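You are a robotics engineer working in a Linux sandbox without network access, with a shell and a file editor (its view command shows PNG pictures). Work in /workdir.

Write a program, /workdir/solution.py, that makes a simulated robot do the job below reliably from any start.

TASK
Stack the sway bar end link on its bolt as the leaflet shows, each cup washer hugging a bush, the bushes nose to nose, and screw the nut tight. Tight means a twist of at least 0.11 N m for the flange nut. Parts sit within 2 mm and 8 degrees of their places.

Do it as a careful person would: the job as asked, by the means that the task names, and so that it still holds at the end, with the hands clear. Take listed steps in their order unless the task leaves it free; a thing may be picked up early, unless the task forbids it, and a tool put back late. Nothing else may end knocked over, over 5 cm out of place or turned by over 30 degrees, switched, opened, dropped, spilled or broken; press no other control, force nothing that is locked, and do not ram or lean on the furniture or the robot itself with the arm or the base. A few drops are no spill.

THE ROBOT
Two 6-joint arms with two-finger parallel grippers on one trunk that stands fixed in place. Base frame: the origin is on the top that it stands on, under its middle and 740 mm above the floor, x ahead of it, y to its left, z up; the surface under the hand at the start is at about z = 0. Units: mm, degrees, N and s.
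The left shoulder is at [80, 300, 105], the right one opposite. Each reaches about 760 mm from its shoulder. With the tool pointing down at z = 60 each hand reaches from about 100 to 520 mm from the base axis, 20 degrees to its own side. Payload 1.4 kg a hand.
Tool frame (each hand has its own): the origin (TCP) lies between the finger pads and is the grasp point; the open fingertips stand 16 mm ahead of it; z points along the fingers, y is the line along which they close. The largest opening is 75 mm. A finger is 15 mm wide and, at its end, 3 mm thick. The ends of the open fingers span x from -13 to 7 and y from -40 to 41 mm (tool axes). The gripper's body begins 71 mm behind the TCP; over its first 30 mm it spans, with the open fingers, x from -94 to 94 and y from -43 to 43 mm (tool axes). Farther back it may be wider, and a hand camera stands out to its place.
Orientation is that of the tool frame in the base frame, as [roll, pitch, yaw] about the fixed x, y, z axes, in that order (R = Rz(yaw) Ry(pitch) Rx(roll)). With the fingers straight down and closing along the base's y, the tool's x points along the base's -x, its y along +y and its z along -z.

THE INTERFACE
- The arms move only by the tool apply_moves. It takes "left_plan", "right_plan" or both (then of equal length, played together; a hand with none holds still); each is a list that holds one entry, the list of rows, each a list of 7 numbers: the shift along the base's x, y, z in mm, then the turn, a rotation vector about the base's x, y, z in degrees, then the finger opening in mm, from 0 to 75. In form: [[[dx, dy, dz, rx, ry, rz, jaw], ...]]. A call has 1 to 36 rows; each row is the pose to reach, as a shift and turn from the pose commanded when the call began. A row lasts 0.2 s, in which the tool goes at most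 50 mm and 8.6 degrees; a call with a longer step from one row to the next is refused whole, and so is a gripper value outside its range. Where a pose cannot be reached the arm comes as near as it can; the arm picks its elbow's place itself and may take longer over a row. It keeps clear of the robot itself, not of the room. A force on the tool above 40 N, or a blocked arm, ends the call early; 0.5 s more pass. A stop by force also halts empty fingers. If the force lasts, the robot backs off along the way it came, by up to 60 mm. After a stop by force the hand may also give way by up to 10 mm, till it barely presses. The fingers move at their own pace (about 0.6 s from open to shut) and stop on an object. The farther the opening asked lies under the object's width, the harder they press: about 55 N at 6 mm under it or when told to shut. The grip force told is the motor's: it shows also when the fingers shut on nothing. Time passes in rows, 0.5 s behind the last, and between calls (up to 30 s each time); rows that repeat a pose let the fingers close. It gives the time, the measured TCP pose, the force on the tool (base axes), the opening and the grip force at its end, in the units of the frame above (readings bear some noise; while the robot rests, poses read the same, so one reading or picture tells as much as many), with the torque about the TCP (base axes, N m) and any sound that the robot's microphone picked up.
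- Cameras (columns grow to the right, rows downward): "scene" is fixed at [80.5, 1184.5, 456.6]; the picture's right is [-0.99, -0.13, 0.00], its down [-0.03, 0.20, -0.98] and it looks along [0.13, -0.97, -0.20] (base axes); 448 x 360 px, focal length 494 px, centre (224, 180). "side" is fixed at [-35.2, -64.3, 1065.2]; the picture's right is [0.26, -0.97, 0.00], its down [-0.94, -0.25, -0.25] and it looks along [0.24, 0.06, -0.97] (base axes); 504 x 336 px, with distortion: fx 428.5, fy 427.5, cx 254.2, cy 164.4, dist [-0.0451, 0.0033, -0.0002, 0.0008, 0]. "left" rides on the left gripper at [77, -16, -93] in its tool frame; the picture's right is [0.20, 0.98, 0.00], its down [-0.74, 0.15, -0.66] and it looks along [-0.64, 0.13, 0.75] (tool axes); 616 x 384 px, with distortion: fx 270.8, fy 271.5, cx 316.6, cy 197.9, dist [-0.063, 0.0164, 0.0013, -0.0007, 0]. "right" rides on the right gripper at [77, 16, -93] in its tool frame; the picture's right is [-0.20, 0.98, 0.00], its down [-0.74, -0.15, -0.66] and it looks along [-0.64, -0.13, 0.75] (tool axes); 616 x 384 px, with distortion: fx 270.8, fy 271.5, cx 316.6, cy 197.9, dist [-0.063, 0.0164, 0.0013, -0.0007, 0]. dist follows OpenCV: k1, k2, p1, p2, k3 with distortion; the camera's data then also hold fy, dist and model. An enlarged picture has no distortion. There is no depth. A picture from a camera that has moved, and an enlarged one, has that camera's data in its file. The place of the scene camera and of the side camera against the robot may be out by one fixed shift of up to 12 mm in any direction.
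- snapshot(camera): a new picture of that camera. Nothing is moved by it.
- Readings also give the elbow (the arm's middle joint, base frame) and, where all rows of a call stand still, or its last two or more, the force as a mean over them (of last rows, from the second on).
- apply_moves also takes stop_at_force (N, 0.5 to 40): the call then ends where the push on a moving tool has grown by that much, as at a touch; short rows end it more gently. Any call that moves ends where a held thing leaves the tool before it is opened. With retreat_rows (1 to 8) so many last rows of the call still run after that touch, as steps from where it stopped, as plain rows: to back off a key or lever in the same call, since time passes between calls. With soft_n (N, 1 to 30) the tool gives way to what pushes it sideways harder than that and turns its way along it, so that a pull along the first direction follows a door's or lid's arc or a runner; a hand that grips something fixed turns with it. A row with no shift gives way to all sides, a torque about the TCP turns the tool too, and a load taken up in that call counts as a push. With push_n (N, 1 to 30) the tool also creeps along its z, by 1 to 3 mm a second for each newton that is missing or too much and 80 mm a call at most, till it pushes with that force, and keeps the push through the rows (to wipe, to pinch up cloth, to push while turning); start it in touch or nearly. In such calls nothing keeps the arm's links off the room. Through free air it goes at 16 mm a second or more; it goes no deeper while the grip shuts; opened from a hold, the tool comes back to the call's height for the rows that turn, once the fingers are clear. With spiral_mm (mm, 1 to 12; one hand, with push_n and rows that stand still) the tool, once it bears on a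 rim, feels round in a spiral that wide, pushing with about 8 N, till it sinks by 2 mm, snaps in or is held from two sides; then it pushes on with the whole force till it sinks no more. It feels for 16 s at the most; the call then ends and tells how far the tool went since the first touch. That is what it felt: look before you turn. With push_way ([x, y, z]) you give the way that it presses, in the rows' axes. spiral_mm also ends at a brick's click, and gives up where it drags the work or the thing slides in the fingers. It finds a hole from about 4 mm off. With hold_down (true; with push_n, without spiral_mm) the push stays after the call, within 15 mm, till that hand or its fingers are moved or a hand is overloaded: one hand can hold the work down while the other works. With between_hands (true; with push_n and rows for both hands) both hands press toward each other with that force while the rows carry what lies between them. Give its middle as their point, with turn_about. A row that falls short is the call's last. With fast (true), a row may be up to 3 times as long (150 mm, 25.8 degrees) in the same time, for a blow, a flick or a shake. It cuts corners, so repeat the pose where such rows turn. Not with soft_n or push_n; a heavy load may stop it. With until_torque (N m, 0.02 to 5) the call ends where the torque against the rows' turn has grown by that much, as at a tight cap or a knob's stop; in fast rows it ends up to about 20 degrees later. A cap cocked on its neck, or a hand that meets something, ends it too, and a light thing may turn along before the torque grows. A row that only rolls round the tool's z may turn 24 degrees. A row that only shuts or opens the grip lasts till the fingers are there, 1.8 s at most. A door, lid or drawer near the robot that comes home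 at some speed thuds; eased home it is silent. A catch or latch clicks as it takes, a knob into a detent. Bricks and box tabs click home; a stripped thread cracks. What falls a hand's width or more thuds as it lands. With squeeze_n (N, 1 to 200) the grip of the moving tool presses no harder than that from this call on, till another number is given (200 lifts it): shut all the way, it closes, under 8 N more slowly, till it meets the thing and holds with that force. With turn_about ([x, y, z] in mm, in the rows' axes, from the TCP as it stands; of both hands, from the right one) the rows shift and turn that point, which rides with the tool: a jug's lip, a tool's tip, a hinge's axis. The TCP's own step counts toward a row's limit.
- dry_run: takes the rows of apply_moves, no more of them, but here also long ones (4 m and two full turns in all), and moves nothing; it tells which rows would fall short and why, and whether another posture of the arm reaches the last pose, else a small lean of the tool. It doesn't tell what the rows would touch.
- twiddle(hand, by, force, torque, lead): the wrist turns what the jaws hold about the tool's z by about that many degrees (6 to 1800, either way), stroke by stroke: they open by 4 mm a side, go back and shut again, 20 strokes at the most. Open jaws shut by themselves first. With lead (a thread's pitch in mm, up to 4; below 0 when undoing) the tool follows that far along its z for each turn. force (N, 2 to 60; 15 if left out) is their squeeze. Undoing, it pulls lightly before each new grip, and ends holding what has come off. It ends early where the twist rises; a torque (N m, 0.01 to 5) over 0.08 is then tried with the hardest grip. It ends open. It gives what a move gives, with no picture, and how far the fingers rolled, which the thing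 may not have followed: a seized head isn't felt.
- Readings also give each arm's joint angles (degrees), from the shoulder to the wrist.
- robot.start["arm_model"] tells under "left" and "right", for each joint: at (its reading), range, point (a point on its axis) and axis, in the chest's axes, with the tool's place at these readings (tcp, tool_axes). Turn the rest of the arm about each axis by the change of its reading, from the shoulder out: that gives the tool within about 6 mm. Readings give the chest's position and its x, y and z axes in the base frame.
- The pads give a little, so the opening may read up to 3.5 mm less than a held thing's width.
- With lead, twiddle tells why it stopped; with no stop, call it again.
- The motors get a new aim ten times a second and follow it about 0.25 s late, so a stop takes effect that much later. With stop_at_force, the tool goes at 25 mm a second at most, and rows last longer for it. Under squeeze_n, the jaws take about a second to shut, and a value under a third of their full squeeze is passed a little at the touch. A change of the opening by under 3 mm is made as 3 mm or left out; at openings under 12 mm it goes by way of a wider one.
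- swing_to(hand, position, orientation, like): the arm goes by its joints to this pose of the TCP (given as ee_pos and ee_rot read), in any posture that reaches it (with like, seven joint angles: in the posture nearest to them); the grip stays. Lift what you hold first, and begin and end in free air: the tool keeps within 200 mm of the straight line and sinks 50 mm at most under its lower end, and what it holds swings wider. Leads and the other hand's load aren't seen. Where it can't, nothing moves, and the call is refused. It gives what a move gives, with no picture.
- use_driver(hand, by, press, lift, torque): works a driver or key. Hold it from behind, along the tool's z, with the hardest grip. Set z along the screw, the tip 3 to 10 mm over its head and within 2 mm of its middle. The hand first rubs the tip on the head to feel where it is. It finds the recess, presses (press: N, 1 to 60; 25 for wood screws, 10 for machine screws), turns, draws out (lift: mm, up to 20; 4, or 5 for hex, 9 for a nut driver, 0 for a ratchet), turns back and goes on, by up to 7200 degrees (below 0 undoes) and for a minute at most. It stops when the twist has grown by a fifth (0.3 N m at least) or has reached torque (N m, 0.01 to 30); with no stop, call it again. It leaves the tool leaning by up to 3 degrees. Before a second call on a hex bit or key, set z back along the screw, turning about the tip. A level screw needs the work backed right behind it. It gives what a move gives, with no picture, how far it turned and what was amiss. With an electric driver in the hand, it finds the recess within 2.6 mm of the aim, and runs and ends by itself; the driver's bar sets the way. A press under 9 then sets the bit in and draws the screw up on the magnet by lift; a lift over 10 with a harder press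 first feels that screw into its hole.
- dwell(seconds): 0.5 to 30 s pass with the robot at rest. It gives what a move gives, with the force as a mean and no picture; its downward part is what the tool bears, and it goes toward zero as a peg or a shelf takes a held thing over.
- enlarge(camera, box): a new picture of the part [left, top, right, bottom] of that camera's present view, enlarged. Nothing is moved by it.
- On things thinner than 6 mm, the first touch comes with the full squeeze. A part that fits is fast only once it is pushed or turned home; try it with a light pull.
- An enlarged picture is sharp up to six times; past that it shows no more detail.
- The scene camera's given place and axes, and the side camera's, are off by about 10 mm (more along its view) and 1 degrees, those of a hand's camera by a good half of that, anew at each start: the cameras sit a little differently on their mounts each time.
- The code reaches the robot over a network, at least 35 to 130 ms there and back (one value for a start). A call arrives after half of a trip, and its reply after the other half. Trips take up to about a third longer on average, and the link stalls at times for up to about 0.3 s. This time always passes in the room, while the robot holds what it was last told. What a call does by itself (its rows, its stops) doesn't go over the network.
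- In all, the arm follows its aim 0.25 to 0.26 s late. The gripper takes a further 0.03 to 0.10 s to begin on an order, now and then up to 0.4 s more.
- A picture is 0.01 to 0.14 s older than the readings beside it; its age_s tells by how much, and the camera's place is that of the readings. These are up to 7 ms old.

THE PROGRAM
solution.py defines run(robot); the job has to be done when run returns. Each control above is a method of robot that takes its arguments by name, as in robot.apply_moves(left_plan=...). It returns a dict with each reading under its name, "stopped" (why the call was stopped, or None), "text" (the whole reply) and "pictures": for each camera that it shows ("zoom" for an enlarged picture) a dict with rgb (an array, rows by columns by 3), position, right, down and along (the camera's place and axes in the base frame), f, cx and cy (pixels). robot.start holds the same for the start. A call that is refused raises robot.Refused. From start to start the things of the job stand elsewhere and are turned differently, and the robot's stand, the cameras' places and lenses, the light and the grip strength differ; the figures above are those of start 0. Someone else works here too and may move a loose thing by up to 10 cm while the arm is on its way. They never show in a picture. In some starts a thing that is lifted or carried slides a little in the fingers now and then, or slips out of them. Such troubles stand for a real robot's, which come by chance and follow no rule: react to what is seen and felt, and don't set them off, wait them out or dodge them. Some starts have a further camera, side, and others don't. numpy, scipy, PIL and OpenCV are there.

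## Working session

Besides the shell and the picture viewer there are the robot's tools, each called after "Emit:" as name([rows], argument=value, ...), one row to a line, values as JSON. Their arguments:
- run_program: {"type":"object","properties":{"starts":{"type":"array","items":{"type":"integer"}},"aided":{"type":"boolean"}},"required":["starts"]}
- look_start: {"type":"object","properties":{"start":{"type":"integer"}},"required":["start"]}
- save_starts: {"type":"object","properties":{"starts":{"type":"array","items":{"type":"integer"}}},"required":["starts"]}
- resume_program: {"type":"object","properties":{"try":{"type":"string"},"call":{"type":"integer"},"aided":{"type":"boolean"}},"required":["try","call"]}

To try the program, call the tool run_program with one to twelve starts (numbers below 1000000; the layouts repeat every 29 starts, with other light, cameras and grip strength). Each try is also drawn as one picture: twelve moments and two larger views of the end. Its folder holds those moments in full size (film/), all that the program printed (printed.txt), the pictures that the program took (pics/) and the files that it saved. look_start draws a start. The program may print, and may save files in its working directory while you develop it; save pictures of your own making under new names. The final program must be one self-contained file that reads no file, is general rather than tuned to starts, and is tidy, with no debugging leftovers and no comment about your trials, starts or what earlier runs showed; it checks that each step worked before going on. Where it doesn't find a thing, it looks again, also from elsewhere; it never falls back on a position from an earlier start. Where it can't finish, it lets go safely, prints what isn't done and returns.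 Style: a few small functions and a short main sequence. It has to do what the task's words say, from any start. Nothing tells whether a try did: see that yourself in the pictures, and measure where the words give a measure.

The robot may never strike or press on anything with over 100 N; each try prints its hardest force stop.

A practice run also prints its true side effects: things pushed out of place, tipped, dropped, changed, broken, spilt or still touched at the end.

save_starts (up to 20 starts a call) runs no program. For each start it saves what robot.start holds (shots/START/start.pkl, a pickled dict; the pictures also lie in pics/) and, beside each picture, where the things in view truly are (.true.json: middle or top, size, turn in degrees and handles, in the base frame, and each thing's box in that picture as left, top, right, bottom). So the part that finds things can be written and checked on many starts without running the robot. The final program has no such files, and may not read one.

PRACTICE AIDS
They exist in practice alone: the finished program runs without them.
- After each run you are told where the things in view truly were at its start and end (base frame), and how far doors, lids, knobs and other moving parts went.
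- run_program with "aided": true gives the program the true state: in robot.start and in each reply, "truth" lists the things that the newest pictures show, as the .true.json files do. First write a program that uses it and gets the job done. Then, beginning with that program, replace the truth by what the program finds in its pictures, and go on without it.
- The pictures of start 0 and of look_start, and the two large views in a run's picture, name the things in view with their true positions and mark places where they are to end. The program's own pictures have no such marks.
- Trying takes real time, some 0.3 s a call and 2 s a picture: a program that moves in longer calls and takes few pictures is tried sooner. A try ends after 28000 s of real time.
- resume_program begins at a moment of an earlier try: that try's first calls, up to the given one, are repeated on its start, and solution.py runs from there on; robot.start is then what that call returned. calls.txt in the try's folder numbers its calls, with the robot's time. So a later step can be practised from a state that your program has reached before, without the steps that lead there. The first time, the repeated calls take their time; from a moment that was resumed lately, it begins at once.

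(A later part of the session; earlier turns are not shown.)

Emit:
run_program(starts=[82,83,84,86,88,89,90,91,92,93,95,101])

```text
start 82: the program ran to its end; ended at 1085 s after 567 calls; force stops 0; side effects: none; picture: runs/035_start82/film.png
truly, at the start (base frame, mm): cup washer middle [203.0, 335.0, 27.0], turned -67.0 degrees; blue link bush middle [158.0, -118.0, 10.0], turned 68.0 degrees; blue link bush middle [223.0, -230.0, 22.0], turned -92.0 degrees; cup washer middle [227.0, 280.0, 24.0], turned -67.0 degrees; spacer tube middle [381.0, -6.0, 23.0], turned 13.0 degrees; cup washer middle [278.0, 302.0, 27.0], turned -67.0 degrees; yellow link bush middle [358.0, -224.0, 10.0], turned -106.0 degrees; yellow link bush middle [279.0, -233.0, 22.0], turned -92.0 degrees; cup washer middle [254.0, 357.0, 24.0], turned -67.0 degrees; flange nut middle [199.0, 127.0, 6.0], turned 16.0 degrees; washer board middle [253.0, 291.0, 15.0], turned -67.0 degrees; bush board middle [253.0, -172.0, 11.0], turned -92.0 degrees; end link leaflet middle [538.0, 18.0, 133.0], turned -91.0 degrees
truly, at the end (base frame, mm): cup washer middle [255.0, 20.0, 135.0], turned 152.0 degrees; blue link bush middle [255.0, 20.0, 56.0], turned 87.0 degrees; blue link bush middle [255.0, 20.0, 75.0], turned 16.0 degrees; cup washer middle [255.0, 21.0, 84.0], turned 171.0 degrees; spacer tube middle [255.0, 19.0, 110.0], turned 7.0 degrees; cup washer middle [255.0, 20.0, 48.0], turned 119.0 degrees; yellow link bush middle [255.0, 20.0, 144.0], turned 16.0 degrees; yellow link bush middle [255.0, 20.0, 163.0], turned 13.0 degrees; cup washer middle [255.0, 19.0, 172.0], turned 163.0 degrees; flange nut middle [255.0, 20.0, 181.0], turned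 -29.0 degrees; washer board middle [252.0, 291.0, 15.0], turned -66.0 degrees; bush board middle [253.0, -172.0, 11.0], turned -93.0 degrees; end link leaflet middle [538.0, 18.0, 133.0], turned -91.0 degrees
The end link is stacked and its nut is tight.

start 83: the program ran to its end; ended at 1361 s after 774 calls; force stops 0; side effects: none; picture: runs/035_start83/film.png
truly, at the start (base frame, mm): cup washer middle [259.0, 254.0, 27.0], turned -109.0 degrees; blue link bush middle [396.0, -253.0, 10.0], turned 8.0 degrees; blue link bush middle [284.0, -297.0, 22.0], turned -99.0 degrees; cup washer middle [240.0, 198.0, 24.0], turned -109.0 degrees; spacer tube middle [314.0, -90.0, 8.0], turned -79.0 degrees; cup washer middle [293.0, 179.0, 27.0], turned -109.0 degrees; yellow link bush middle [412.0, -110.0, 10.0], turned 78.0 degrees; yellow link bush middle [339.0, -306.0, 22.0], turned -99.0 degrees; cup washer middle [312.0, 236.0, 24.0], turned -109.0 degrees; flange nut middle [351.0, 370.0, 6.0], turned -20.0 degrees; bush board middle [322.0, -242.0, 11.0], turned -99.0 degrees; washer board middle [266.0, 188.0, 15.0], turned -109.0 degrees; end link leaflet middle [570.0, -56.0, 133.0], turned -95.0 degrees
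truly, at the end (base frame, mm): cup washer middle [305.0, 20.0, 135.0], turned -70.0 degrees; blue link bush middle [305.0, 20.0, 56.0], turned 76.0 degrees; blue link bush middle [305.0, 20.0, 75.0], turned 15.0 degrees; cup washer middle [305.0, 20.0, 84.0], turned -47.0 degrees; spacer tube middle [304.0, 20.0, 110.0], turned -110.0 degrees; cup washer middle [305.0, 20.0, 48.0], turned 165.0 degrees; yellow link bush middle [305.0, 20.0, 144.0], turned 134.0 degrees; yellow link bush middle [305.0, 20.0, 163.0], turned 11.0 degrees; cup washer middle [305.0, 19.0, 172.0], turned -96.0 degrees; flange nut middle [305.0, 20.0, 181.0], turned 165.0 degrees; bush board middle [320.0, -242.0, 11.0], turned -100.0 degrees; washer board middle [264.0, 188.0, 15.0], turned -108.0 degrees; end link leaflet middle [570.0, -56.0, 133.0], turned -95.0 degrees
Attempt 1: the right arm is at the end of its reach.
The end link is stacked and its nut is tight.

start 84: the program ran to its end; ended at 1201 s after 693 calls; force stops 0; side effects: none; picture: runs/035_start84/film.png
truly, at the start (base frame, mm): cup washer middle [172.0, 183.0, 27.0], turned -99.0 degrees; blue link bush middle [256.0, -72.0, 10.0], turned -88.0 degrees; blue link bush middle [259.0, -445.0, 22.0], turned -82.0 degrees; cup washer middle [162.0, 123.0, 24.0], turned -99.0 degrees; spacer tube middle [422.0, -383.0, 23.0], turned -170.0 degrees; cup washer middle [218.0, 114.0, 27.0], turned -99.0 degrees; yellow link bush middle [361.0, -56.0, 10.0], turned -151.0 degrees; yellow link bush middle [314.0, -438.0, 22.0], turned -82.0 degrees; cup washer middle [227.0, 173.0, 24.0], turned -99.0 degrees; flange nut middle [287.0, -228.0, 6.0], turned -136.0 degrees; bush board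 middle [278.0, -382.0, 11.0], turned -82.0 degrees; end link leaflet middle [504.0, -56.0, 133.0], turned -91.0 degrees; washer board middle [190.0, 119.0, 15.0], turned -99.0 degrees
truly, at the end (base frame, mm): cup washer middle [305.0, -130.0, 135.0], turned -128.0 degrees; blue link bush middle [305.0, -130.0, 56.0], turned -31.0 degrees; blue link bush middle [305.0, -130.0, 75.0], turned -83.0 degrees; cup washer middle [304.0, -130.0, 84.0], turned -146.0 degrees; spacer tube middle [306.0, -130.0, 110.0], turned -136.0 degrees; cup washer middle [305.0, -130.0, 48.0], turned -135.0 degrees; yellow link bush middle [305.0, -130.0, 144.0], turned -155.0 degrees; yellow link bush middle [305.0, -130.0, 163.0], turned -60.0 degrees; cup washer middle [305.0, -130.0, 172.0], turned -108.0 degrees; flange nut middle [305.0, -130.0, 181.0], turned 127.0 degrees; bush board middle [277.0, -381.0, 11.0], turned -82.0 degrees; washer board middle [190.0, 118.0, 15.0], turned -99.0 degrees; end link leaflet middle [504.0, -56.0, 133.0], turned -91.0 degrees
Attempt 1: the yellow bush is not where it was.
The end link is stacked and its nut is tight.

start 86: the program ran to its end; ended at 1256 s after 701 calls; force stops 0; side effects: none; picture: runs/035_start86/film.png
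truly, at the start (base frame, mm): cup washer middle [301.0, 199.0, 27.0], turned -84.0 degrees; blue link bush middle [148.0, -77.0, 10.0], turned 68.0 degrees; blue link bush middle [228.0, -368.0, 22.0], turned -95.0 degrees; cup washer middle [308.0, 140.0, 24.0], turned -84.0 degrees; spacer tube middle [197.0, -55.0, 23.0], turned -2.0 degrees; cup washer middle [363.0, 146.0, 27.0], turned -84.0 degrees; yellow link bush middle [291.0, 9.0, 10.0], turned 101.0 degrees; yellow link bush middle [284.0, -373.0, 22.0], turned -95.0 degrees; cup washer middle [357.0, 205.0, 24.0], turned -84.0 degrees; flange nut middle [119.0, 13.0, 6.0], turned 7.0 degrees; bush board middle [261.0, -311.0, 11.0], turned -95.0 degrees; washer board middle [336.0, 143.0, 15.0], turned -84.0 degrees; end link leaflet middle [540.0, -23.0, 133.0], turned -96.0 degrees
truly, at the end (base frame, mm): cup washer middle [255.0, -80.0, 48.0], turned 162.0 degrees; blue link bush middle [255.0, -80.0, 56.0], turned 116.0 degrees; blue link bush middle [255.0, -80.0, 75.0], turned -83.0 degrees; cup washer middle [255.0, -79.0, 84.0], turned 165.0 degrees; spacer tube middle [255.0, -81.0, 110.0], turned -19.0 degrees; cup washer middle [255.0, -80.0, 135.0], turned -41.0 degrees; yellow link bush middle [255.0, -80.0, 144.0], turned 134.0 degrees; yellow link bush middle [255.0, -80.0, 163.0], turned -84.0 degrees; cup washer middle [256.0, -80.0, 172.0], turned -176.0 degrees; flange nut middle [255.0, -80.0, 181.0], turned -37.0 degrees; bush board middle [260.0, -310.0, 11.0], turned -96.0 degrees; washer board middle [333.0, 144.0, 15.0], turned -84.0 degrees; end link leaflet middle [540.0, -23.0, 133.0], turned -96.0 degrees
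Attempt 1: the blue bush slipped in the fingers.
The end link is stacked and its nut is tight.

start 88: the program ran to its end; ended at 1065 s after 565 calls; force stops 0; side effects: none; picture: runs/035_start88/film.png
truly, at the start (base frame, mm): cup washer middle [159.0, 456.0, 27.0], turned -55.0 degrees; blue link bush middle [250.0, 12.0, 14.0], turned 94.0 degrees; blue link bush middle [297.0, -96.0, 22.0], turned -89.0 degrees; cup washer middle [194.0, 406.0, 24.0], turned -55.0 degrees; spacer tube middle [204.0, 35.0, 23.0], turned 6.0 degrees; cup washer middle [240.0, 439.0, 27.0], turned -55.0 degrees; yellow link bush middle [199.0, -7.0, 10.0], turned -74.0 degrees; yellow link bush middle [353.0, -95.0, 22.0], turned -89.0 degrees; cup washer middle [205.0, 488.0, 24.0], turned -55.0 degrees; flange nut middle [440.0, 571.0, 6.0], turned -51.0 degrees; washer board middle [217.0, 423.0, 15.0], turned -55.0 degrees; bush board middle [324.0, -35.0, 11.0], turned -89.0 degrees; nylon cam middle [360.0, 1005.0, 13.0], turned -90.0 degrees
truly, at the end (base frame, mm): cup washer middle [304.0, 170.0, 135.0], turned -63.0 degrees; blue link bush middle [305.0, 170.0, 56.0], turned -12.0 degrees; blue link bush middle [305.0, 170.0, 75.0], turned -65.0 degrees; cup washer middle [305.0, 169.0, 172.0], turned -41.0 degrees; spacer tube middle [305.0, 171.0, 110.0], turned 80.0 degrees; cup washer middle [305.0, 170.0, 47.0], turned -27.0 degrees; yellow link bush middle [305.0, 170.0, 144.0], turned 27.0 degrees; yellow link bush middle [305.0, 170.0, 163.0], turned -87.0 degrees; cup washer middle [305.0, 170.0, 84.0], turned -74.0 degrees; flange nut middle [305.0, 170.0, 181.0], turned -114.0 degrees; washer board middle [216.0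, 421.0, 15.0], turned -54.0 degrees; end link leaflet middle [522.0, 160.0, 133.0], turned -96.0 degrees; bush board middle [323.0, -35.0, 11.0], turned -90.0 degrees
The end link is stacked and its nut is tight.

start 89: the program ran to its end; ended at 1597 s after 952 calls; force stops 0; side effects: none; picture: runs/035_start89/film.png
truly, at the start (base frame, mm): cup washer middle [345.0, 230.0, 27.0], turned -123.0 degrees; blue link bush middle [224.0, -127.0, 10.0], turned -15.0 degrees; blue link bush middle [354.0, -334.0, 22.0], turned -66.0 degrees; cup washer middle [313.0, 179.0, 24.0], turned -123.0 degrees; spacer tube middle [367.0, -12.0, 23.0], turned -50.0 degrees; cup washer middle [360.0, 149.0, 27.0], turned -123.0 degrees; yellow link bush middle [434.0, -211.0, 10.0], turned 97.0 degrees; yellow link bush middle [405.0, -311.0, 22.0], turned -66.0 degrees; cup washer middle [392.0, 199.0, 24.0], turned -123.0 degrees; flange nut middle [265.0, -80.0, 11.0], turned 31.0 degrees; bush board middle [355.0, -268.0, 11.0], turned -66.0 degrees; washer board middle [336.0, 164.0, 15.0], turned -123.0 degrees; end link leaflet middle [594.0, 19.0, 133.0], turned -94.0 degrees
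truly, at the end (base frame, mm): cup washer middle [305.0, -30.0, 135.0], turned -101.0 degrees; blue link bush middle [305.0, -30.0, 56.0], turned 51.0 degrees; blue link bush middle [305.0, -30.0, 75.0], turned -52.0 degrees; cup washer middle [305.0, -30.0, 84.0], turned -69.0 degrees; spacer tube middle [305.0, -31.0, 110.0], turned -103.0 degrees; cup washer middle [305.0, -30.0, 47.0], turned -83.0 degrees; yellow link bush middle [305.0, -30.0, 163.0], turned 137.0 degrees; yellow link bush middle [305.0, -30.0, 144.0], turned -103.0 degrees; cup washer middle [306.0, -30.0, 172.0], turned -123.0 degrees; flange nut middle [305.0, -30.0, 181.0], turned -77.0 degrees; bush board middle [354.0, -267.0, 11.0], turned -66.0 degrees; washer board middle [335.0, 164.0, 15.0], turned -123.0 degrees
Attempt 1: the yellow bush slipped in the fingers.
Attempt 2: the yellow bush slipped in the fingers.
Attempt 1: no nut lies where a hand can take it.
The end link is stacked and its nut is tight.

start 90: the program ran to its end; ended at 1033 s after 569 calls; force stops 0; side effects: none; picture: runs/035_start90/film.png
truly, at the start (base frame, mm): cup washer middle [200.0, 139.0, 27.0], turned -114.0 degrees; blue link bush middle [393.0, -49.0, 10.0], turned -165.0 degrees; blue link bush middle [287.0, -267.0, 22.0], turned -77.0 degrees; cup washer middle [175.0, 84.0, 24.0], turned -114.0 degrees; spacer tube middle [373.0, 5.0, 23.0], turned -18.0 degrees; cup washer middle [226.0, 61.0, 27.0], turned -114.0 degrees; yellow link bush middle [327.0, -381.0, 10.0], turned -126.0 degrees; yellow link bush middle [341.0, -254.0, 22.0], turned -77.0 degrees; cup washer middle [251.0, 116.0, 24.0], turned -114.0 degrees; flange nut middle [375.0, 349.0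, 6.0], turned -11.0 degrees; bush board middle [301.0, -202.0, 11.0], turned -77.0 degrees; end link leaflet middle [571.0, -64.0, 133.0], turned -87.0 degrees; washer board middle [201.0, 72.0, 15.0], turned -114.0 degrees
truly, at the end (base frame, mm): cup washer middle [305.0, -30.0, 135.0], turned 167.0 degrees; blue link bush middle [305.0, -30.0, 56.0], turned -162.0 degrees; blue link bush middle [305.0, -30.0, 75.0], turned -89.0 degrees; cup washer middle [306.0, -30.0, 84.0], turned -154.0 degrees; spacer tube middle [304.0, -30.0, 110.0], turned -28.0 degrees; cup washer middle [305.0, -29.0, 48.0], turned -105.0 degrees; yellow link bush middle [305.0, -30.0, 144.0], turned -125.0 degrees; yellow link bush middle [305.0, -30.0, 163.0], turned -76.0 degrees; cup washer middle [305.0, -30.0, 172.0], turned 173.0 degrees; flange nut middle [305.0, -30.0, 181.0], turned -139.0 degrees; bush board middle [299.0, -202.0, 11.0], turned -78.0 degrees; washer board middle [200.0, 73.0, 15.0], turned -114.0 degrees; end link leaflet middle [571.0, -64.0, 133.0], turned -87.0 degrees
The end link is stacked and its nut is tight.

start 91: the program ran to its end; ended at 1636 s after 999 calls; force stops 0; side effects: none; picture: runs/035_start91/film.png
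truly, at the start (base frame, mm): cup washer middle [286.0, 223.0, 27.0], turned -80.0 degrees; blue link bush middle [340.0, 14.0, 10.0], turned -140.0 degrees; blue link bush middle [345.0, -354.0, 22.0], turned -83.0 degrees; cup washer middle [296.0, 164.0, 24.0], turned -80.0 degrees; spacer tube middle [398.0, -85.0, 23.0], turned -131.0 degrees; cup washer middle [351.0, 174.0, 27.0], turned -80.0 degrees; yellow link bush middle [217.0, -177.0, 10.0], turned -126.0 degrees; yellow link bush middle [401.0, -347.0, 22.0], turned -83.0 degrees; cup washer middle [341.0, 233.0, 24.0], turned -80.0 degrees; flange nut middle [299.0, -133.0, 14.0], turned -37.0 degrees; bush board middle [366.0, -291.0, 11.0], turned -83.0 degrees; washer board middle [324.0, 169.0, 15.0], turned -80.0 degrees; end link leaflet middle [565.0, -43.0, 133.0], turned -87.0 degrees
truly, at the end (base frame, mm): cup washer middle [305.0, -79.0, 48.0], turned 167.0 degrees; blue link bush middle [305.0, -80.0, 56.0], turned -158.0 degrees; blue link bush middle [305.0, -80.0, 75.0], turned -82.0 degrees; cup washer middle [305.0, -80.0, 84.0], turned -172.0 degrees; spacer tube middle [305.0, -80.0, 110.0], turned -117.0 degrees; cup washer middle [305.0, -80.0, 135.0], turned -143.0 degrees; yellow link bush middle [305.0, -80.0, 144.0], turned 151.0 degrees; yellow link bush middle [305.0, -80.0, 163.0], turned -42.0 degrees; cup washer middle [305.0, -80.0, 172.0], turned -143.0 degrees; flange nut middle [305.0, -80.0, 181.0], turned 76.0 degrees; bush board middle [364.0, -289.0, 11.0], turned -83.0 degrees; washer board middle [337.0, 159.0, 15.0], turned -85.0 degrees; end link leaflet middle [565.0, -43.0, 133.0], turned -87.0 degrees
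Attempt 1: the blue bush is not where it was.
Attempt 1: the washer is not where it was.
Attempt 1: the nut slipped in the fingers.
The end link is stacked and its nut is tight.

start 92: the program ran to its end; ended at 1069 s after 575 calls; force stops 0; side effects: none; picture: runs/035_start92/film.png
truly, at the start (base frame, mm): cup washer middle [168.0, 466.0, 27.0], turned -81.0 degrees; blue link bush middle [425.0, 210.0, 10.0], turned 136.0 degrees; blue link bush middle [297.0, -120.0, 22.0], turned -90.0 degrees; cup washer middle [177.0, 407.0, 24.0], turned -81.0 degrees; spacer tube middle [239.0, -69.0, 23.0], turned 18.0 degrees; cup washer middle [232.0, 415.0, 27.0], turned -81.0 degrees; yellow link bush middle [415.0, -56.0, 10.0], turned -1.0 degrees; yellow link bush middle [353.0, -120.0, 22.0], turned -90.0 degrees; cup washer middle [223.0, 474.0, 24.0], turned -81.0 degrees; flange nut middle [359.0, 247.0, 6.0], turned -107.0 degrees; washer board middle [205.0, 411.0, 15.0], turned -81.0 degrees; bush board middle [325.0, -60.0, 11.0], turned -90.0 degrees; nylon cam middle [360.0, 1005.0, 13.0], turned -90.0 degrees
truly, at the end (base frame, mm): cup washer middle [305.0, 170.0, 135.0], turned -81.0 degrees; blue link bush middle [305.0, 170.0, 56.0], turned 154.0 degrees; blue link bush middle [305.0, 170.0, 75.0], turned -75.0 degrees; cup washer middle [305.0, 171.0, 172.0], turned -70.0 degrees; spacer tube middle [304.0, 170.0, 110.0], turned 51.0 degrees; cup washer middle [305.0, 170.0, 47.0], turned -60.0 degrees; yellow link bush middle [305.0, 170.0, 144.0], turned 16.0 degrees; yellow link bush middle [305.0, 170.0, 163.0], turned -78.0 degrees; cup washer middle [305.0, 170.0, 84.0], turned -77.0 degrees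; flange nut middle [305.0, 170.0, 181.0], turned -115.0 degrees; washer board middle [204.0, 409.0, 15.0], turned -81.0 degrees; bush board middle [325.0, -60.0, 11.0], turned -90.0 degrees; end link leaflet middle [576.0, 262.0, 133.0], turned -89.0 degrees
The end link is stacked and its nut is tight.

start 93: the program ran to its end; ended at 1367 s after 807 calls; force stops 1, the hardest at 40 N; side effects: none; picture: runs/035_start93/film.png
truly, at the start (base frame, mm): cup washer middle [240.0, 268.0, 27.0], turned -89.0 degrees; blue link bush middle [359.0, -76.0, 10.0], turned -110.0 degrees; blue link bush middle [287.0, -281.0, 22.0], turned -83.0 degrees; cup washer middle [241.0, 208.0, 24.0], turned -89.0 degrees; spacer tube middle [216.0, -31.0, 23.0], turned 121.0 degrees; cup washer middle [297.0, 209.0, 27.0], turned -89.0 degrees; yellow link bush middle [340.0, 73.0, 10.0], turned -136.0 degrees; yellow link bush middle [343.0, -274.0, 22.0], turned -83.0 degrees; cup washer middle [296.0, 269.0, 24.0], turned -89.0 degrees; flange nut middle [383.0, 248.0, 6.0], turned 159.0 degrees; bush board middle [307.0, -218.0, 11.0], turned -83.0 degrees; washer board middle [269.0, 209.0, 15.0], turned -89.0 degrees; end link leaflet middle [565.0, 82.0, 133.0], turned -101.0 degrees
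truly, at the end (base frame, mm): cup washer middle [305.0, -30.0, 135.0], turned 153.0 degrees; blue link bush middle [305.0, -30.0, 56.0], turned -107.0 degrees; blue link bush middle [305.0, -30.0, 75.0], turned -87.0 degrees; cup washer middle [305.0, -30.0, 84.0], turned 165.0 degrees; spacer tube middle [305.0, -30.0, 110.0], turned 159.0 degrees; cup washer middle [305.0, -30.0, 48.0], turned 164.0 degrees; yellow link bush middle [305.0, -30.0, 144.0], turned -104.0 degrees; yellow link bush middle [305.0, -30.0, 163.0], turned -88.0 degrees; cup washer middle [306.0, -30.0, 172.0], turned 164.0 degrees; flange nut middle [305.0, -30.0, 181.0], turned 41.0 degrees; bush board middle [306.0, -218.0, 11.0], turned -83.0 degrees; washer board middle [269.0, 209.0, 15.0], turned -89.0 degrees; end link leaflet middle [565.0, 82.0, 133.0], turned -101.0 degrees
Attempt 1: the nut slipped in the fingers.
The end link is stacked and its nut is tight.

start 95: the program ran to its end; ended at 1074 s after 567 calls; force stops 0; side effects: none; picture: runs/035_start95/film.png
truly, at the start (base frame, mm): cup washer middle [169.0, 174.0, 27.0], turned -86.0 degrees; blue link bush middle [438.0, -438.0, 10.0], turned 127.0 degrees; blue link bush middle [301.0, -383.0, 22.0], turned -91.0 degrees; cup washer middle [173.0, 114.0, 24.0], turned -86.0 degrees; spacer tube middle [219.0, -382.0, 23.0], turned -56.0 degrees; cup washer middle [229.0, 118.0, 27.0], turned -86.0 degrees; yellow link bush middle [313.0, -179.0, 20.0], turned 14.0 degrees; yellow link bush middle [357.0, -384.0, 22.0], turned -91.0 degrees; cup washer middle [225.0, 178.0, 24.0], turned -86.0 degrees; flange nut middle [305.0, 5.0, 6.0], turned -120.0 degrees; bush board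 middle [330.0, -323.0, 11.0], turned -91.0 degrees; end link leaflet middle [587.0, -128.0, 133.0], turned -90.0 degrees; washer board middle [201.0, 116.0, 15.0], turned -86.0 degrees; nylon cam middle [360.0, 705.0, 13.0], turned -90.0 degrees
truly, at the end (base frame, mm): cup washer middle [305.0, -130.0, 135.0], turned -95.0 degrees; blue link bush middle [305.0, -130.0, 56.0], turned 174.0 degrees; blue link bush middle [305.0, -130.0, 75.0], turned -104.0 degrees; cup washer middle [305.0, -130.0, 84.0], turned -120.0 degrees; spacer tube middle [305.0, -129.0, 110.0], turned -74.0 degrees; cup washer middle [305.0, -130.0, 48.0], turned -114.0 degrees; yellow link bush middle [305.0, -130.0, 144.0], turned -49.0 degrees; yellow link bush middle [305.0, -130.0, 163.0], turned -69.0 degrees; cup washer middle [305.0, -130.0, 172.0], turned -105.0 degrees; flange nut middle [305.0, -130.0, 181.0], turned -173.0 degrees; bush board middle [329.0, -323.0, 11.0], turned -92.0 degrees; washer board middle [200.0, 115.0, 15.0], turned -86.0 degrees; end link leaflet middle [587.0, -128.0, 133.0], turned -90.0 degrees
The end link is stacked and its nut is tight.

start 101: the program ran to its end; ended at 1336 s after 751 calls; force stops 0; side effects: none; picture: runs/035_start101/film.png
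truly, at the start (base frame, mm): cup washer middle [219.0, 500.0, 27.0], turned -110.0 degrees; blue link bush middle [289.0, 259.0, 10.0], turned -85.0 degrees; blue link bush middle [205.0, -119.0, 22.0], turned -55.0 degrees; cup washer middle [198.0, 444.0, 24.0], turned -110.0 degrees; spacer tube middle [356.0, 271.0, 23.0], turned -26.0 degrees; cup washer middle [251.0, 425.0, 27.0], turned -110.0 degrees; yellow link bush middle [271.0, 94.0, 10.0], turned -176.0 degrees; yellow link bush middle [251.0, -87.0, 22.0], turned -55.0 degrees; cup washer middle [271.0, 481.0, 24.0], turned -110.0 degrees; flange nut middle [499.0, 471.0, 6.0], turned -51.0 degrees; washer board middle [225.0, 434.0, 15.0], turned -110.0 degrees; bush board middle [193.0, -54.0, 11.0], turned -55.0 degrees; nylon cam middle [360.0, 1005.0, 13.0], turned -90.0 degrees
truly, at the end (base frame, mm): cup washer middle [305.0, 170.0, 135.0], turned -114.0 degrees; blue link bush middle [305.0, 170.0, 56.0], turned -22.0 degrees; blue link bush middle [305.0, 170.0, 75.0], turned 35.0 degrees; cup washer middle [305.0, 170.0, 172.0], turned -74.0 degrees; spacer tube middle [305.0, 170.0, 110.0], turned 21.0 degrees; cup washer middle [305.0, 170.0, 47.0], turned -91.0 degrees; yellow link bush middle [305.0, 170.0, 144.0], turned 122.0 degrees; yellow link bush middle [305.0, 170.0, 163.0], turned 18.0 degrees; cup washer middle [305.0, 170.0, 84.0], turned -99.0 degrees; flange nut middle [305.0, 170.0, 181.0], turned -115.0 degrees; washer board middle [224.0, 433.0, 15.0], turned -110.0 degrees; bush board middle [192.0, -52.0, 11.0], turned -55.0 degrees; end link leaflet middle [573.0, 192.0, 133.0], turned -96.0 degrees
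Attempt 1: the washer is not seen on the stack.
The end link is stacked and its nut is tight.
```

View /workdir/runs/035_start93/film.png

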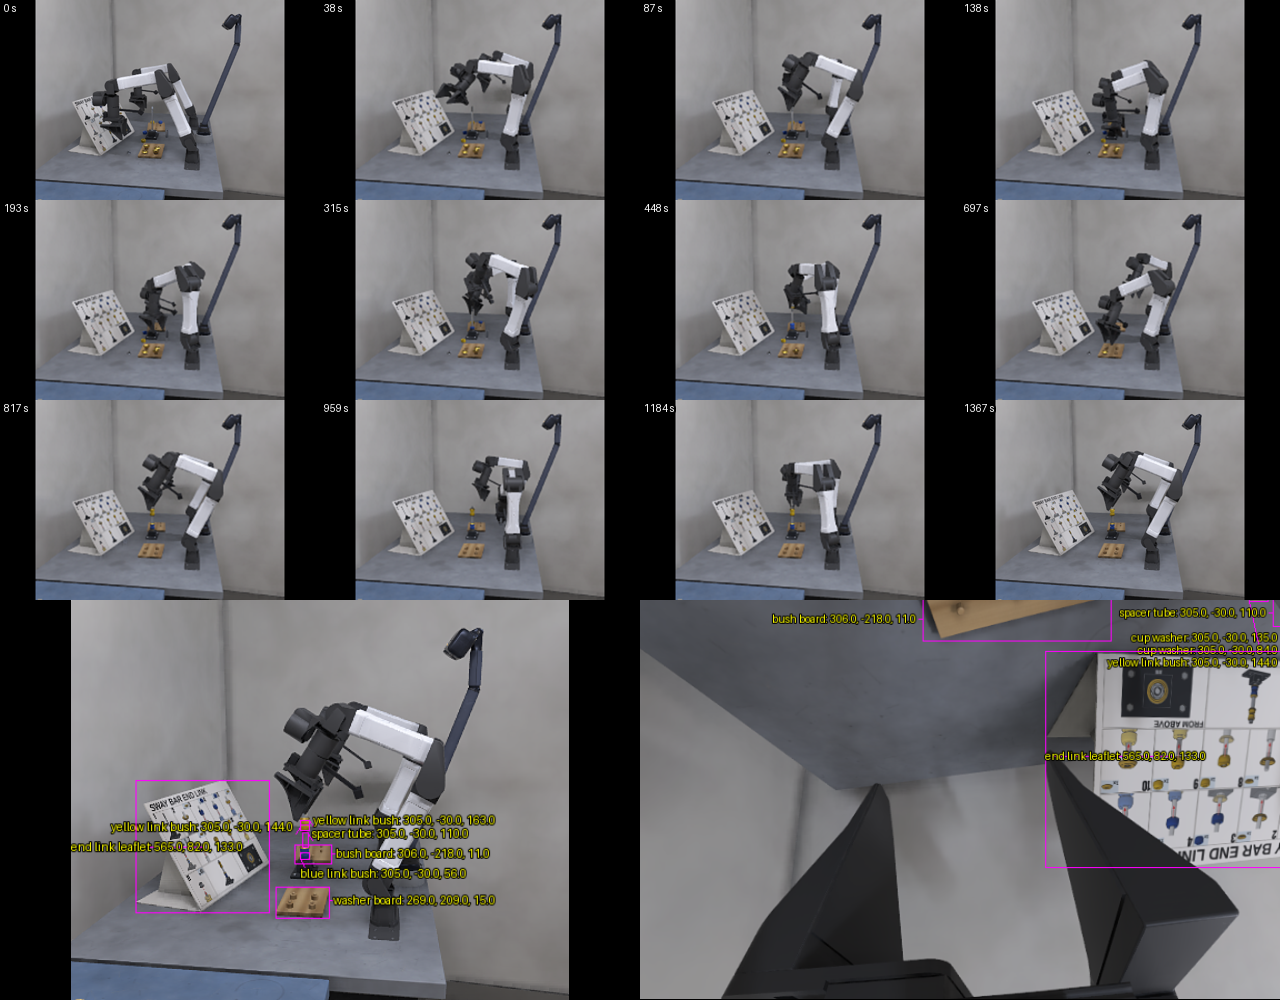

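```bash
cd /workdir && ls runs/035_start93 && ls runs/035_start93/film && grep -n -i -E "stop|force|thud|crack|sound" runs/035_start93/calls.txt | head -40; head -5 runs/035_start93/calls.txt | cut -c1-300
```

```text
calls.txt
film
film.png
pics
printed.txt
solution.py
00_0s.png
01_38s.png
02_87s.png
03_138s.png
04_193s.png
05_315s.png
06_448s.png
07_697s.png
08_817s.png
09_959s.png
10_1184s.png
11_1367s.png
1 2.6 s apply_moves
2 4.5 s apply_moves
3 7.1 s apply_moves
4 9.1 s apply_moves
5 12.8 s apply_moves
```

```bash
cd /workdir && awk '{print $4}' runs/035_start93/calls.txt | sort | uniq -c; awk 'NF>4' runs/035_start93/calls.txt | head -20; cat runs/035_start93/printed.txt; ls runs/035_start93/pics | wc -l; ls runs/035_start93/pics | tail -30; sed -n '/^def run/,$p' solution.py
```

```text
    502 apply_moves
    130 dry_run
    121 enlarge
     54 snapshot
Attempt 1: the nut slipped in the fingers.
The end link is stacked and its nut is tight.
358
634_zoom.json
634_zoom.png
641_zoom.json
641_zoom.png
664_zoom.json
664_zoom.png
671_zoom.json
671_zoom.png
683_zoom.json
683_zoom.png
686_zoom.json
686_zoom.png
687_zoom.json
687_zoom.png
691_zoom.json
691_zoom.png
695_zoom.json
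695_zoom.png
722_zoom.json
722_zoom.png
749_zoom.json
749_zoom.png
776_zoom.json
776_zoom.png
802_zoom.json
802_zoom.png
829_zoom.json
829_zoom.png
857_zoom.json
857_zoom.png
def run(robot):
    bench = Bench(robot)
    try:
        persist(bench.survey)
        for kind, way in ORDER:
            persist(fit, bench, kind, way)
        print('The end link is stacked and its nut is tight.')
    except Trouble:
        print('Not done. Still to fit:', ', '.join(kind for kind, _ in ORDER[len(bench.stack):]))
    if bench.bolt:
        with contextlib.suppress(Trouble):
            clear_hands(bench)
            for arm in bench.arms:
                bench.travel(arm, HOME)
```

```bash
cd /workdir && sed -n 260,620p solution.py
```

```text
        path = [self.goal]
        for pose in zip(p, R):
            path.append(self.chain.solve(*pose, path[-1])[0])
            if self.chain.slack(path[-1]) < -4 or np.abs(path[-1] - path[-2]).max() > 25:
                raise Trouble(f'the {self.side} arm is at the end of its reach')
        path = np.array(path + path[-1:])
        leads, friction = [self.lead], self.friction(self.goal)
        for step in np.diff(path, axis=0):
            leads.append(np.clip(leads[-1] + 3 * step, -friction, friction))
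        return self.play(path[1:], leads=leads[1:], **options)

    def line(self, p, R, step=2.5, **options):
        p0, R0 = self.chain.pose(self.goal)
        spin = turn_of(R @ R0.T)
        share = np.linspace(0, 1, int(max(norm(p - p0) / step, norm(spin) / 5)) + 2)[1:, None]
        return self.follow(p0 + share * (p - p0), turn(share * spin) @ R0, **options)

    def make_up(self):
        """Lead the joints further where the tool has stayed behind, and back where it has gone too far."""
        for _ in range(4):
            if norm(self.pose[0] - self.chain.pose(self.goal)[0]) > 1.6:
                behind = np.clip(self.goal - self.q, -.5, .5)
                back = (behind * self.lead < 0) & (np.abs(behind) > .15)
                self.play([self.goal], leads=np.where(back, -.3, 1) * self.lead + behind)

    def settle(self, p, R):
        """To a near tool pose, shaking the joints ever less so that friction leaves them just there."""
        q = self.chain.solve(p, R, self.goal)[0]
        shake = SHAKE * self.friction(q) * (np.linspace(2.5, .5, 16) * (-1) ** (np.arange(16) // 2))[:, None]
        if self.play(np.vstack([q + shake, [q] * 2])):
            (p, R), (at, turned), self.lash = self.aim, self.model.pose(self.motors), np.zeros(6)
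            self.aim = p + .35 * (at - p), turn(.35 * turn_of(turned @ R.T)) @ R

    def grip(self, jaw):
        self.play([self.goal] * 2, jaw, self.lead)

    def let_go(self, jaw):
        """Open by so much, draw the fingers back from where they are and open wide."""
        self.held = None
        self.grip(jaw)
        p, R = self.chain.pose(self.goal)
        way = p + np.linspace(0, 1, 9)[:, None] * (15 * UP * max(0, -R[2, 2]) - 60 * R[:, 2])
        way = way[self.chain.slack(self.chain.solve(way, R, self.goal)[0]) > -3]
        if len(way):
            self.line(way[-1], R, 8)
        self.grip(OPEN)

    def picture(self, point=None, span=100):
        """The hand camera's whole view, or an enlarged one about span wide around the point."""
        if point is None:
            picture = self.call('snapshot', camera=self.side)['pictures'][self.side]
        else:
            eye, R = self.eye(self.q)
            x, lens = (point - eye) @ R, self.lens
            K = np.array([[lens['f'], 0, lens['cx']], [0, lens['fy'], lens['cy']], [0, 0, 1.]])
            middle = cv2.projectPoints(x[None], np.zeros(3), np.zeros(3), K, np.array(lens['dist']))[0].ravel()
            size = np.array(lens['rgb'].shape[1::-1])
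            half = size / 2 * np.clip(span * lens['f'] / x[2] / size[0], 1 / 6, .8)
            middle = np.clip(middle, half, size - half)
            box = np.round(np.r_[middle - half, middle + half]).astype(int).tolist()
            picture = self.call('enlarge', camera=self.side, box=box)['pictures']['zoom']
        view = View(picture)
        R = view.R @ self.mount[1].T
        self.motors = self.model.solve(view.eye - R @ self.mount[0], R, self.motors)[0]
        view.arm, view.motors = self, self.motors + self.lash
        view.eye, view.R = self.eye(self.q)
        view.colours -= self.tint
        return view


# ---------------------------------------------------------------- pictures

class View:
    """A picture without distortion, and where it was taken from."""

    def __init__(self, picture):
        self.K = np.array([[picture['f'], 0, picture['cx'] - .5],
                           [0, picture.get('fy', picture['f']), picture['cy'] - .5], [0, 0, 1]])
        self.rgb = np.ascontiguousarray(picture['rgb'])
        if 'dist' in picture:
            self.rgb = cv2.undistort(self.rgb, self.K, np.array(picture['dist'], float))
        self.size = np.array(self.rgb.shape[1::-1])
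        self.eye = np.array(picture['position'], float)
        self.R = turn(turn_of(np.array([picture['right'], picture['down'], picture['along']]).T))
        r, g, b = np.log(cv2.GaussianBlur(self.rgb.astype(np.float32), (0, 0), 1) + 20).transpose(2, 0, 1)
        self.colours = np.dstack([(r + g + b) / 3, 1.5 * (r - g), .7 * ((r + g) / 2 - b)])

    def project(self, points):
        x = (points - self.eye) @ self.R @ self.K.T
        return x[..., :2] / np.maximum(x[..., 2:], 1)

    def ray(self, pixels):
        return unit(np.concatenate([pixels, np.ones_like(pixels[..., :1])], -1) @ np.linalg.inv(self.K).T @ self.R.T)

    def passing(self, point, foot):
        """Where the line of sight to the point passes the upright line through foot."""
        ray = point - self.eye
        return self.eye + ray * ((foot - self.eye)[:2] @ ray[:2]) / (ray[:2] @ ray[:2])

    def scale(self, point):
        """Pixels a millimetre."""
        return self.K[0, 0] / max((point - self.eye) @ self.R[:, 2], 50)

    def inside(self, pixels):
        return ((pixels > 4) & (pixels < self.size - 5)).all(-1)


def sample(image, pixels):
    grid = pixels.astype(np.float32).reshape(len(pixels), -1, 2)
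    values = cv2.remap(image, grid, None, cv2.INTER_LINEAR, borderMode=cv2.BORDER_REPLICATE)
    return values.reshape(pixels.shape[:-1] + image.shape[2:])


# ---------------------------------------------------------------- the parts' shapes, and fitting them to pictures

class Shape:
    """A ring-shaped part, from its section as (radius, height) points; the hexed points form a hexagon."""

    def __init__(self, section, hexed=(), sides=48):
        self.section = section = np.array(section, float)
        self.radius, self.half = section.max(0)
        self.seats = np.sort(section[section[:, 0] < 7, 1])[[0, -1]]
        around = np.arange(sides) * 2 * np.pi / sides
        r = np.repeat(section[:, :1], sides, 1)
        r[list(hexed)] /= np.cos((around + np.pi / 6) % (np.pi / 3) - np.pi / 6)
        corner = np.stack([r * np.cos(around), r * np.sin(around), np.repeat(section[:, 1:], sides, 1)], -1)
        beside, above = np.roll(corner, -1, 1), np.roll(corner, -1, 0)
        face = unit(np.cross(np.roll(beside, -1, 0) - corner, above - beside))
        edges = np.concatenate([np.stack([corner, beside, face, np.roll(face, 1, 0)], 2),
                                np.stack([corner, above, face, np.roll(face, 1, 1)], 2)]).reshape(-1, 4, 3)
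        pieces = np.maximum(1, np.round(norm(edges[:, 1] - edges[:, 0], axis=1) / 1.5)).astype(int)
        share = np.concatenate([(np.arange(n) + .5) / n for n in pieces])[:, None]
        edges = np.repeat(edges, pieces, 0)
        self.points = edges[:, 0] * (1 - share) + edges[:, 1] * share
        self.steps = (edges[:, 1] - edges[:, 0]) / np.repeat(pieces, pieces)[:, None]
        self.faces = edges[:, 2:]
        self.sharp = angle(edges[:, 2], edges[:, 3]) > 28
        solid = cv2.fillPoly(np.zeros((600, 200), np.uint8), [np.round(section * 10 + [0, 300]).astype(np.int32)], 1)
        self.solid = cv2.erode(solid, np.ones((3, 3)))

    def outline(self, view, centre, R):
        """Points on the edges that the view shows, their pixels, and the edges' steps in pixels."""
        sight = unit((view.eye - centre) @ R - self.points)
        front = np.einsum('nkj,nj->nk', self.faces, sight) > 0
        i = np.flatnonzero((front[:, 0] != front[:, 1]) | self.sharp & front[:, 0])
        way = self.points[i, None] + sight[i, None] * np.arange(.7, 30, .9)[:, None]
        rows = np.clip(way[..., 2] * 10 + 300.5, 0, 599).astype(int)
        i = i[~self.solid[rows, np.minimum(np.hypot(way[..., 0], way[..., 1]) * 10 + .5, 199).astype(int)].any(1)]
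        points = centre + self.points[i] @ R.T
        pixels = view.project(points)
        return points, pixels, view.project(points + self.steps[i] @ R.T) - pixels

    def depth(self, R):
        """How far the part reaches below its centre."""
        return -(self.points @ R[2]).min()


# Height runs toward a washer's cup, a bush's nose and the nut's hexagon.
WASHER = Shape([(6, -3), (13.05, -3), (16.65, 3), (14.85, 3), (12.7, -.4), (6, -.4)])
BUSH = Shape([(5.15, -8.3), (6.4, -9.5), (11.4, -9.5), (13.35, -5.3), (13.85, 0), (14, 5.3), (13.05, 6.6),
              (8.1, 6.6), (7.85, 9.5), (6.4, 9.5), (5.15, 8.2)])
TUBE = Shape([(5.45, -21.6), (6.3, -22.5), (8.05, -22.5), (8.05, 22.5), (6.3, 22.5), (5.45, 21.6)])
NUT = Shape([(5.15, -5.4), (5.7, -6), (11.1, -6), (11.1, -4.5), (8.5, -3.1), (8.5, 5.45), (7.95, 6), (5.7, 6),
             (5.15, 5.45)], hexed=(4, 5, 6))
KINDS = {'washer': WASHER, 'blue bush': BUSH, 'yellow bush': BUSH, 'tube': TUBE, 'nut': NUT}
COLOURED, METAL = ('washer', 'blue bush', 'yellow bush'), ('tube', 'nut')
COARSE, FINE = (1.4, 1., .8, .6, .5, .4, .3, .3, .3), (.6, .4, .3, .3)


def edge_field(view):
    """At half size: how clear an edge each pixel lies on, and its doubled direction."""
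    if not hasattr(view, 'field'):
        colours = cv2.resize(view.colours, None, fx=.5, fy=.5, interpolation=cv2.INTER_AREA)
        x, y = cv2.Sobel(colours, -1, 1, 0, scale=.25), cv2.Sobel(colours, -1, 0, 1, scale=.25)
        power = (x * x + y * y).sum(2)
        view.grain = max(.02, 1.8 * np.sqrt(np.median(power)))
        field = np.dstack([(x * x - y * y).sum(2), 2 * (x * y).sum(2)]) / (power + 2 * view.grain ** 2)[..., None]
        view.field = cv2.GaussianBlur(field.astype(np.float32), (0, 0), 1)
    return view.field


def slide(view, shape, centre, R, span):
    """Shift the shape across the view, by up to span, to where its outline matches best."""
    _, pixels, steps = shape.outline(view, centre, R)
    length, (x, y) = norm(steps, axis=1) / view.scale(centre), unit(steps).T
    cells = np.round(pixels / 2 - .25).astype(int)
    low, size, span = cells.min(0), np.ptp(cells, axis=0) + 1, int(span * view.scale(centre) / 2)
    if size.max() > 500:
        return 0, centre, R
    stamp = np.zeros((size[1], size[0], 2), np.float32)
    np.add.at(stamp, tuple((cells - low).T[::-1]), length[:, None] * np.c_[y * y - x * x, -2 * x * y])
    field = cv2.warpAffine(edge_field(view), np.c_[np.eye(2), span - low], tuple(size + 2 * span))
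    _, match, _, at = cv2.minMaxLoc(cv2.matchTemplate(field, stamp, cv2.TM_CCORR))
    ray = view.ray(view.project(centre) + 2 * (np.array(at) - span))
    return match / np.sqrt(length.sum()), view.eye + ray * norm(centre - view.eye), R


def nearest_edges(view, pixels, across, reach):
    """How far across the outline the picture's edges lie, and how clear they are (0 to 1)."""
    edge_field(view)
    offsets = np.arange(-np.ceil(reach * 2) - 2, np.ceil(reach * 2) + 2.1, .5)
    along = (across[:, ::-1] * [1, -1])[:, None, None] * np.linspace(-3, 3, 4)[:, None]
    colours = sample(view.colours, (pixels[:, None] + offsets[:, None] * across[:, None])[:, :, None] + along).mean(2)
    rise, offsets = norm(colours[:, 4:] - colours[:, :-4], axis=2), offsets[2:-2]
    peaks = (rise[:, 1:-1] >= rise[:, 2:]) & (rise[:, 1:-1] > rise[:, :-2])
    k, i = (peaks * np.sqrt(rise[:, 1:-1]) * np.exp(-.5 * (offsets[1:-1] / reach) ** 2)).argmax(1), np.arange(len(rise))
    before, top, after = rise[i, k], rise[i, k + 1], rise[i, k + 2]
    fine = .25 * np.clip((before - after) / np.minimum(before - 2 * top + after, -1e-6), -1, 1)
    return offsets[k + 1] + fine, peaks[i, k] * top ** 2 / (top ** 2 + view.grain ** 2)


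def refine(view, shape, centre, R, reaches=COARSE, stiff=(0, .03), hidden=None):
    """Pull the shape onto the picture's edges; stiff holds back its distance and its turn.

    Returns a score, the share of its outline that was found, and its pose.
    """
    start, start_R, scale, ray = centre, R, view.scale(centre), unit(centre - view.eye)
    spring = np.diag(np.repeat([.1, stiff[1]], 3) ** 2)
    spring[:3, :3] += np.outer(ray, ray) * stiff[0] ** 2
    for reach in np.maximum(1.2, np.array(reaches) * scale):
        points, pixels, steps = shape.outline(view, centre, R)
        shown = view.inside(pixels)
        if hidden:
            shown &= sight_gap(view.eye, points, *hidden) > 0
        if shown.sum() < 25:
            return -np.inf, 0, centre, R
        points, pixels, steps = points[shown], pixels[shown], steps[shown]
        across, length = unit(steps[:, ::-1] * [1, -1]), norm(steps, axis=1) / scale
        offsets, clear = nearest_edges(view, pixels, across, reach)
        axes = np.broadcast_to(np.eye(3)[:, None], (3, len(points), 3))
        moves = np.concatenate([axes, np.radians(np.cross(axes, points - centre))])
        J = ((view.project(points + .01 * moves) - pixels) * across).sum(2) * 100 / scale
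        weighted = J * length * clear / (1 + (2 * offsets / reach) ** 2)
        step = np.linalg.solve(weighted @ J.T + spring,
                               weighted @ offsets / scale + spring @ np.r_[start - centre, turn_of(start_R @ R.T)])
        centre, R = centre + step[:3], turn(step[3:]) @ R
    found = length * clear * np.exp(-1.1 * (offsets / reach) ** 2)
    shares = linalg.eigvalsh(across.T * found @ across, across.T * length @ across + np.eye(2))
    share = np.sqrt(abs(shares.prod()))
    return (share - .3) * length.sum(), share, centre, R


def sight_gap(eye, points, balls, radii):
    """By how much the lines of sight from the eye to the points miss the balls."""
    ray, balls = (points - eye)[..., None, :], balls - eye[..., None, :]
    share = np.clip((balls * ray).sum(-1) / (ray * ray).sum(-1), 0, 1)
    return (norm(balls - share[..., None] * ray, axis=-1) - radii).min(-1)


def climb(view, shape, best):
    """Tip a slid shape this way and that while it matches better."""
    for size in (10, 5):
        for _ in range(3):
            tips = np.vstack([np.eye(3), -np.eye(3)]) if shape is NUT else [[1, 0, 0], [0, 1, 0], [-1, 0, 0], [0, -1, 0]]
            better = max((slide(view, shape, best[1], best[2] @ tip, 3) for tip in turn(size * np.array(tips))), key=first)
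            if better[0] <= best[0]:
                break
            best = better
    return best


def first(items):
    return items[0]


def attitudes(shape):
    """The ways in which a part may stand, lean or lie."""
    rings = {WASHER: ((20, 5), (160, 5)), BUSH: ((28, 7), (86, 16), (152, 7)), TUBE: ((90, 24), (75, 20)),
             NUT: ((22, 6), (42, 9), (75, 12), (105, 12), (150, 7))}[shape]
    return [turn([0, 0, 360 * k / n]) @ turn([0, tilt, 0]) @ turn([0, 0, spin])
            for tilt, n in ((0, 1), (180, 1)) + rings for k in range(n) for spin in ((0, 20, 40) if shape is NUT else (0,))]


def tints(colours):
    """How far colours are past the limits for blue and for golden."""
    return -colours[..., 2] - .15, colours[..., 2] - .8 * colours[..., 1] - .17


def coloured_as(view, kind, points, darkest=-np.inf):
    """The share of the points, glare aside, that have the colour of this kind; metal is grey and no darker than given."""
    colours, rgb = [sample(image, view.project(points)) for image in (view.colours, view.rgb)]
    blue, golden = tints(colours)
    grey = (np.abs(colours[:, 2]) < .15) & (colours[:, 0] > darkest)
    alike = blue > 0 if kind == 'blue bush' else grey if kind in METAL else golden > 0
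    return alike.sum() / max(len(points) / 4, (alike | (rgb.min(1) < 200)).sum())


class Part:
    """A part in a pose; score and share tell how much of its outline a picture showed there."""

    def __init__(self, kind, centre, R, score=0, share=1):
        self.kind, self.shape, self.centre, self.R, self.score, self.share = kind, KINDS[kind], centre, R, score, share

    def gap(self, points):
        radius = self.shape.radius
        return Block(self.centre, self.R, [radius, radius, self.shape.half], radius).gap(points)

    def end(self, way):
        """The middle of the end that is the lower one if the axis, times way, points up."""
        return self.centre - way * self.shape.half * self.R[:, 2]

    def body(self):
        return self.centre + .9 * self.shape.points[norm(self.shape.points[:, :2], axis=1) > 7.5] @ self.R.T


def recognise(view, spot, kinds, span, support):
    """The part that shows best near the spot, or None. support tells between which heights a part may rest.

    Metal mirrors what is around it: a standing tube's sides may be faint, and a clear outline makes up for the colour.
    """
    def rested(centre, R, shape):
        ray, height = centre - view.eye, np.clip(centre[2] - shape.depth(R), *support(centre, shape)) + shape.depth(R)
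        return view.eye + ray * (height - view.eye[2]) / ray[2]

    fits = []
    for kind in kinds:
        shape = KINDS[kind]
        if coloured_as(view, kind, spot + np.mgrid[-span:span:15j, -span:span:15j, 0:1].reshape(3, -1).T) < .02:
            continue
        tries = [slide(view, shape, rested(spot, R, shape), R, span) for R in attitudes(shape)]
        tries.sort(key=lambda fit: -fit[0] * (1.15 if abs(fit[2][2, 2]) > .99 else 1))
        for match, centre, R in tries[:4]:
            if abs(R[2, 2]) < .99:
                match, centre, R = climb(view, shape, (match, centre, R))
            centre, R = refine(view, shape, rested(centre, R, shape), R)[2:]
            score, share, centre, R = refine(view, shape, rested(centre, R, shape), R, FINE, (5, .03))
            part = Part(kind, centre, R, score, share)
            colour = coloured_as(view, kind, part.body(), -.3 if abs(R[2, 2]) < .7 else -.8)
            least = .31 if shape is TUBE and abs(R[2, 2]) > .99 else .42
            if share > least and colour > .55 or kind in METAL and share > .6 and colour > .15:
                fits.append((score * min(1, span / norm(centre - spot)) ** .5, part))
    return max(fits, key=first)[1] if fits else None


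def bolt_aside(view, tip, bare):
    """How far the bolt stands beside the expected tip, by the upright edges of its bare length, and that direction."""
    across = unit(np.cross(tip - view.eye, UP))
    aside, down = np.arange(-140, 141) / 10, np.arange(3, min(bare - 1.5, 36), .25)
    pixels = view.project(tip + aside[:, None, None] * across - down[:, None] * UP)
    if view.inside(pixels).all(0).sum() < 12:
        raise Trouble('the bolt is out of sight')
    strip = sample(view.colours, pixels)[:, view.inside(pixels).all(0)]
    sideways, upward = [norm(ndimage.gaussian_filter(strip, (1, 3.5, 0), order), axis=2) for order in ((1, 0, 0), (0, 1, 0))]
    upright = np.median(np.maximum(0, sideways - .8 * upward), 1)
    out = np.abs(np.arange(-60, 61)) / 10 - 4.75
    stamp = np.exp(-.5 * (out / .3) ** 2) + .25 * (out < 0) - .4 * (out > .55)
    match, aside = np.correlate(upright / (upright + .005), stamp, 'valid'), aside[60:-60]
    return aside[np.argmax(match - .03 * aside ** 2)], across


# ---------------------------------------------------------------- learning the arms' errors from their pictures

FINGERTIPS = np.array([[5, -39.3, 16], [5, 39.3, 16]])


def matches(views):
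    """Spots that two views both show: the views' numbers and the two lines of sight, in the cameras' axes."""
    sift, marks, found = cv2.SIFT_create(nfeatures=1200, contrastThreshold=.01, edgeThreshold=7), [], []
    for i, view in enumerate(views):
        keys, looks = sift.detectAndCompute(cv2.cvtColor(view.rgb, cv2.COLOR_RGB2GRAY), None)
        if len(keys) < 15:
```

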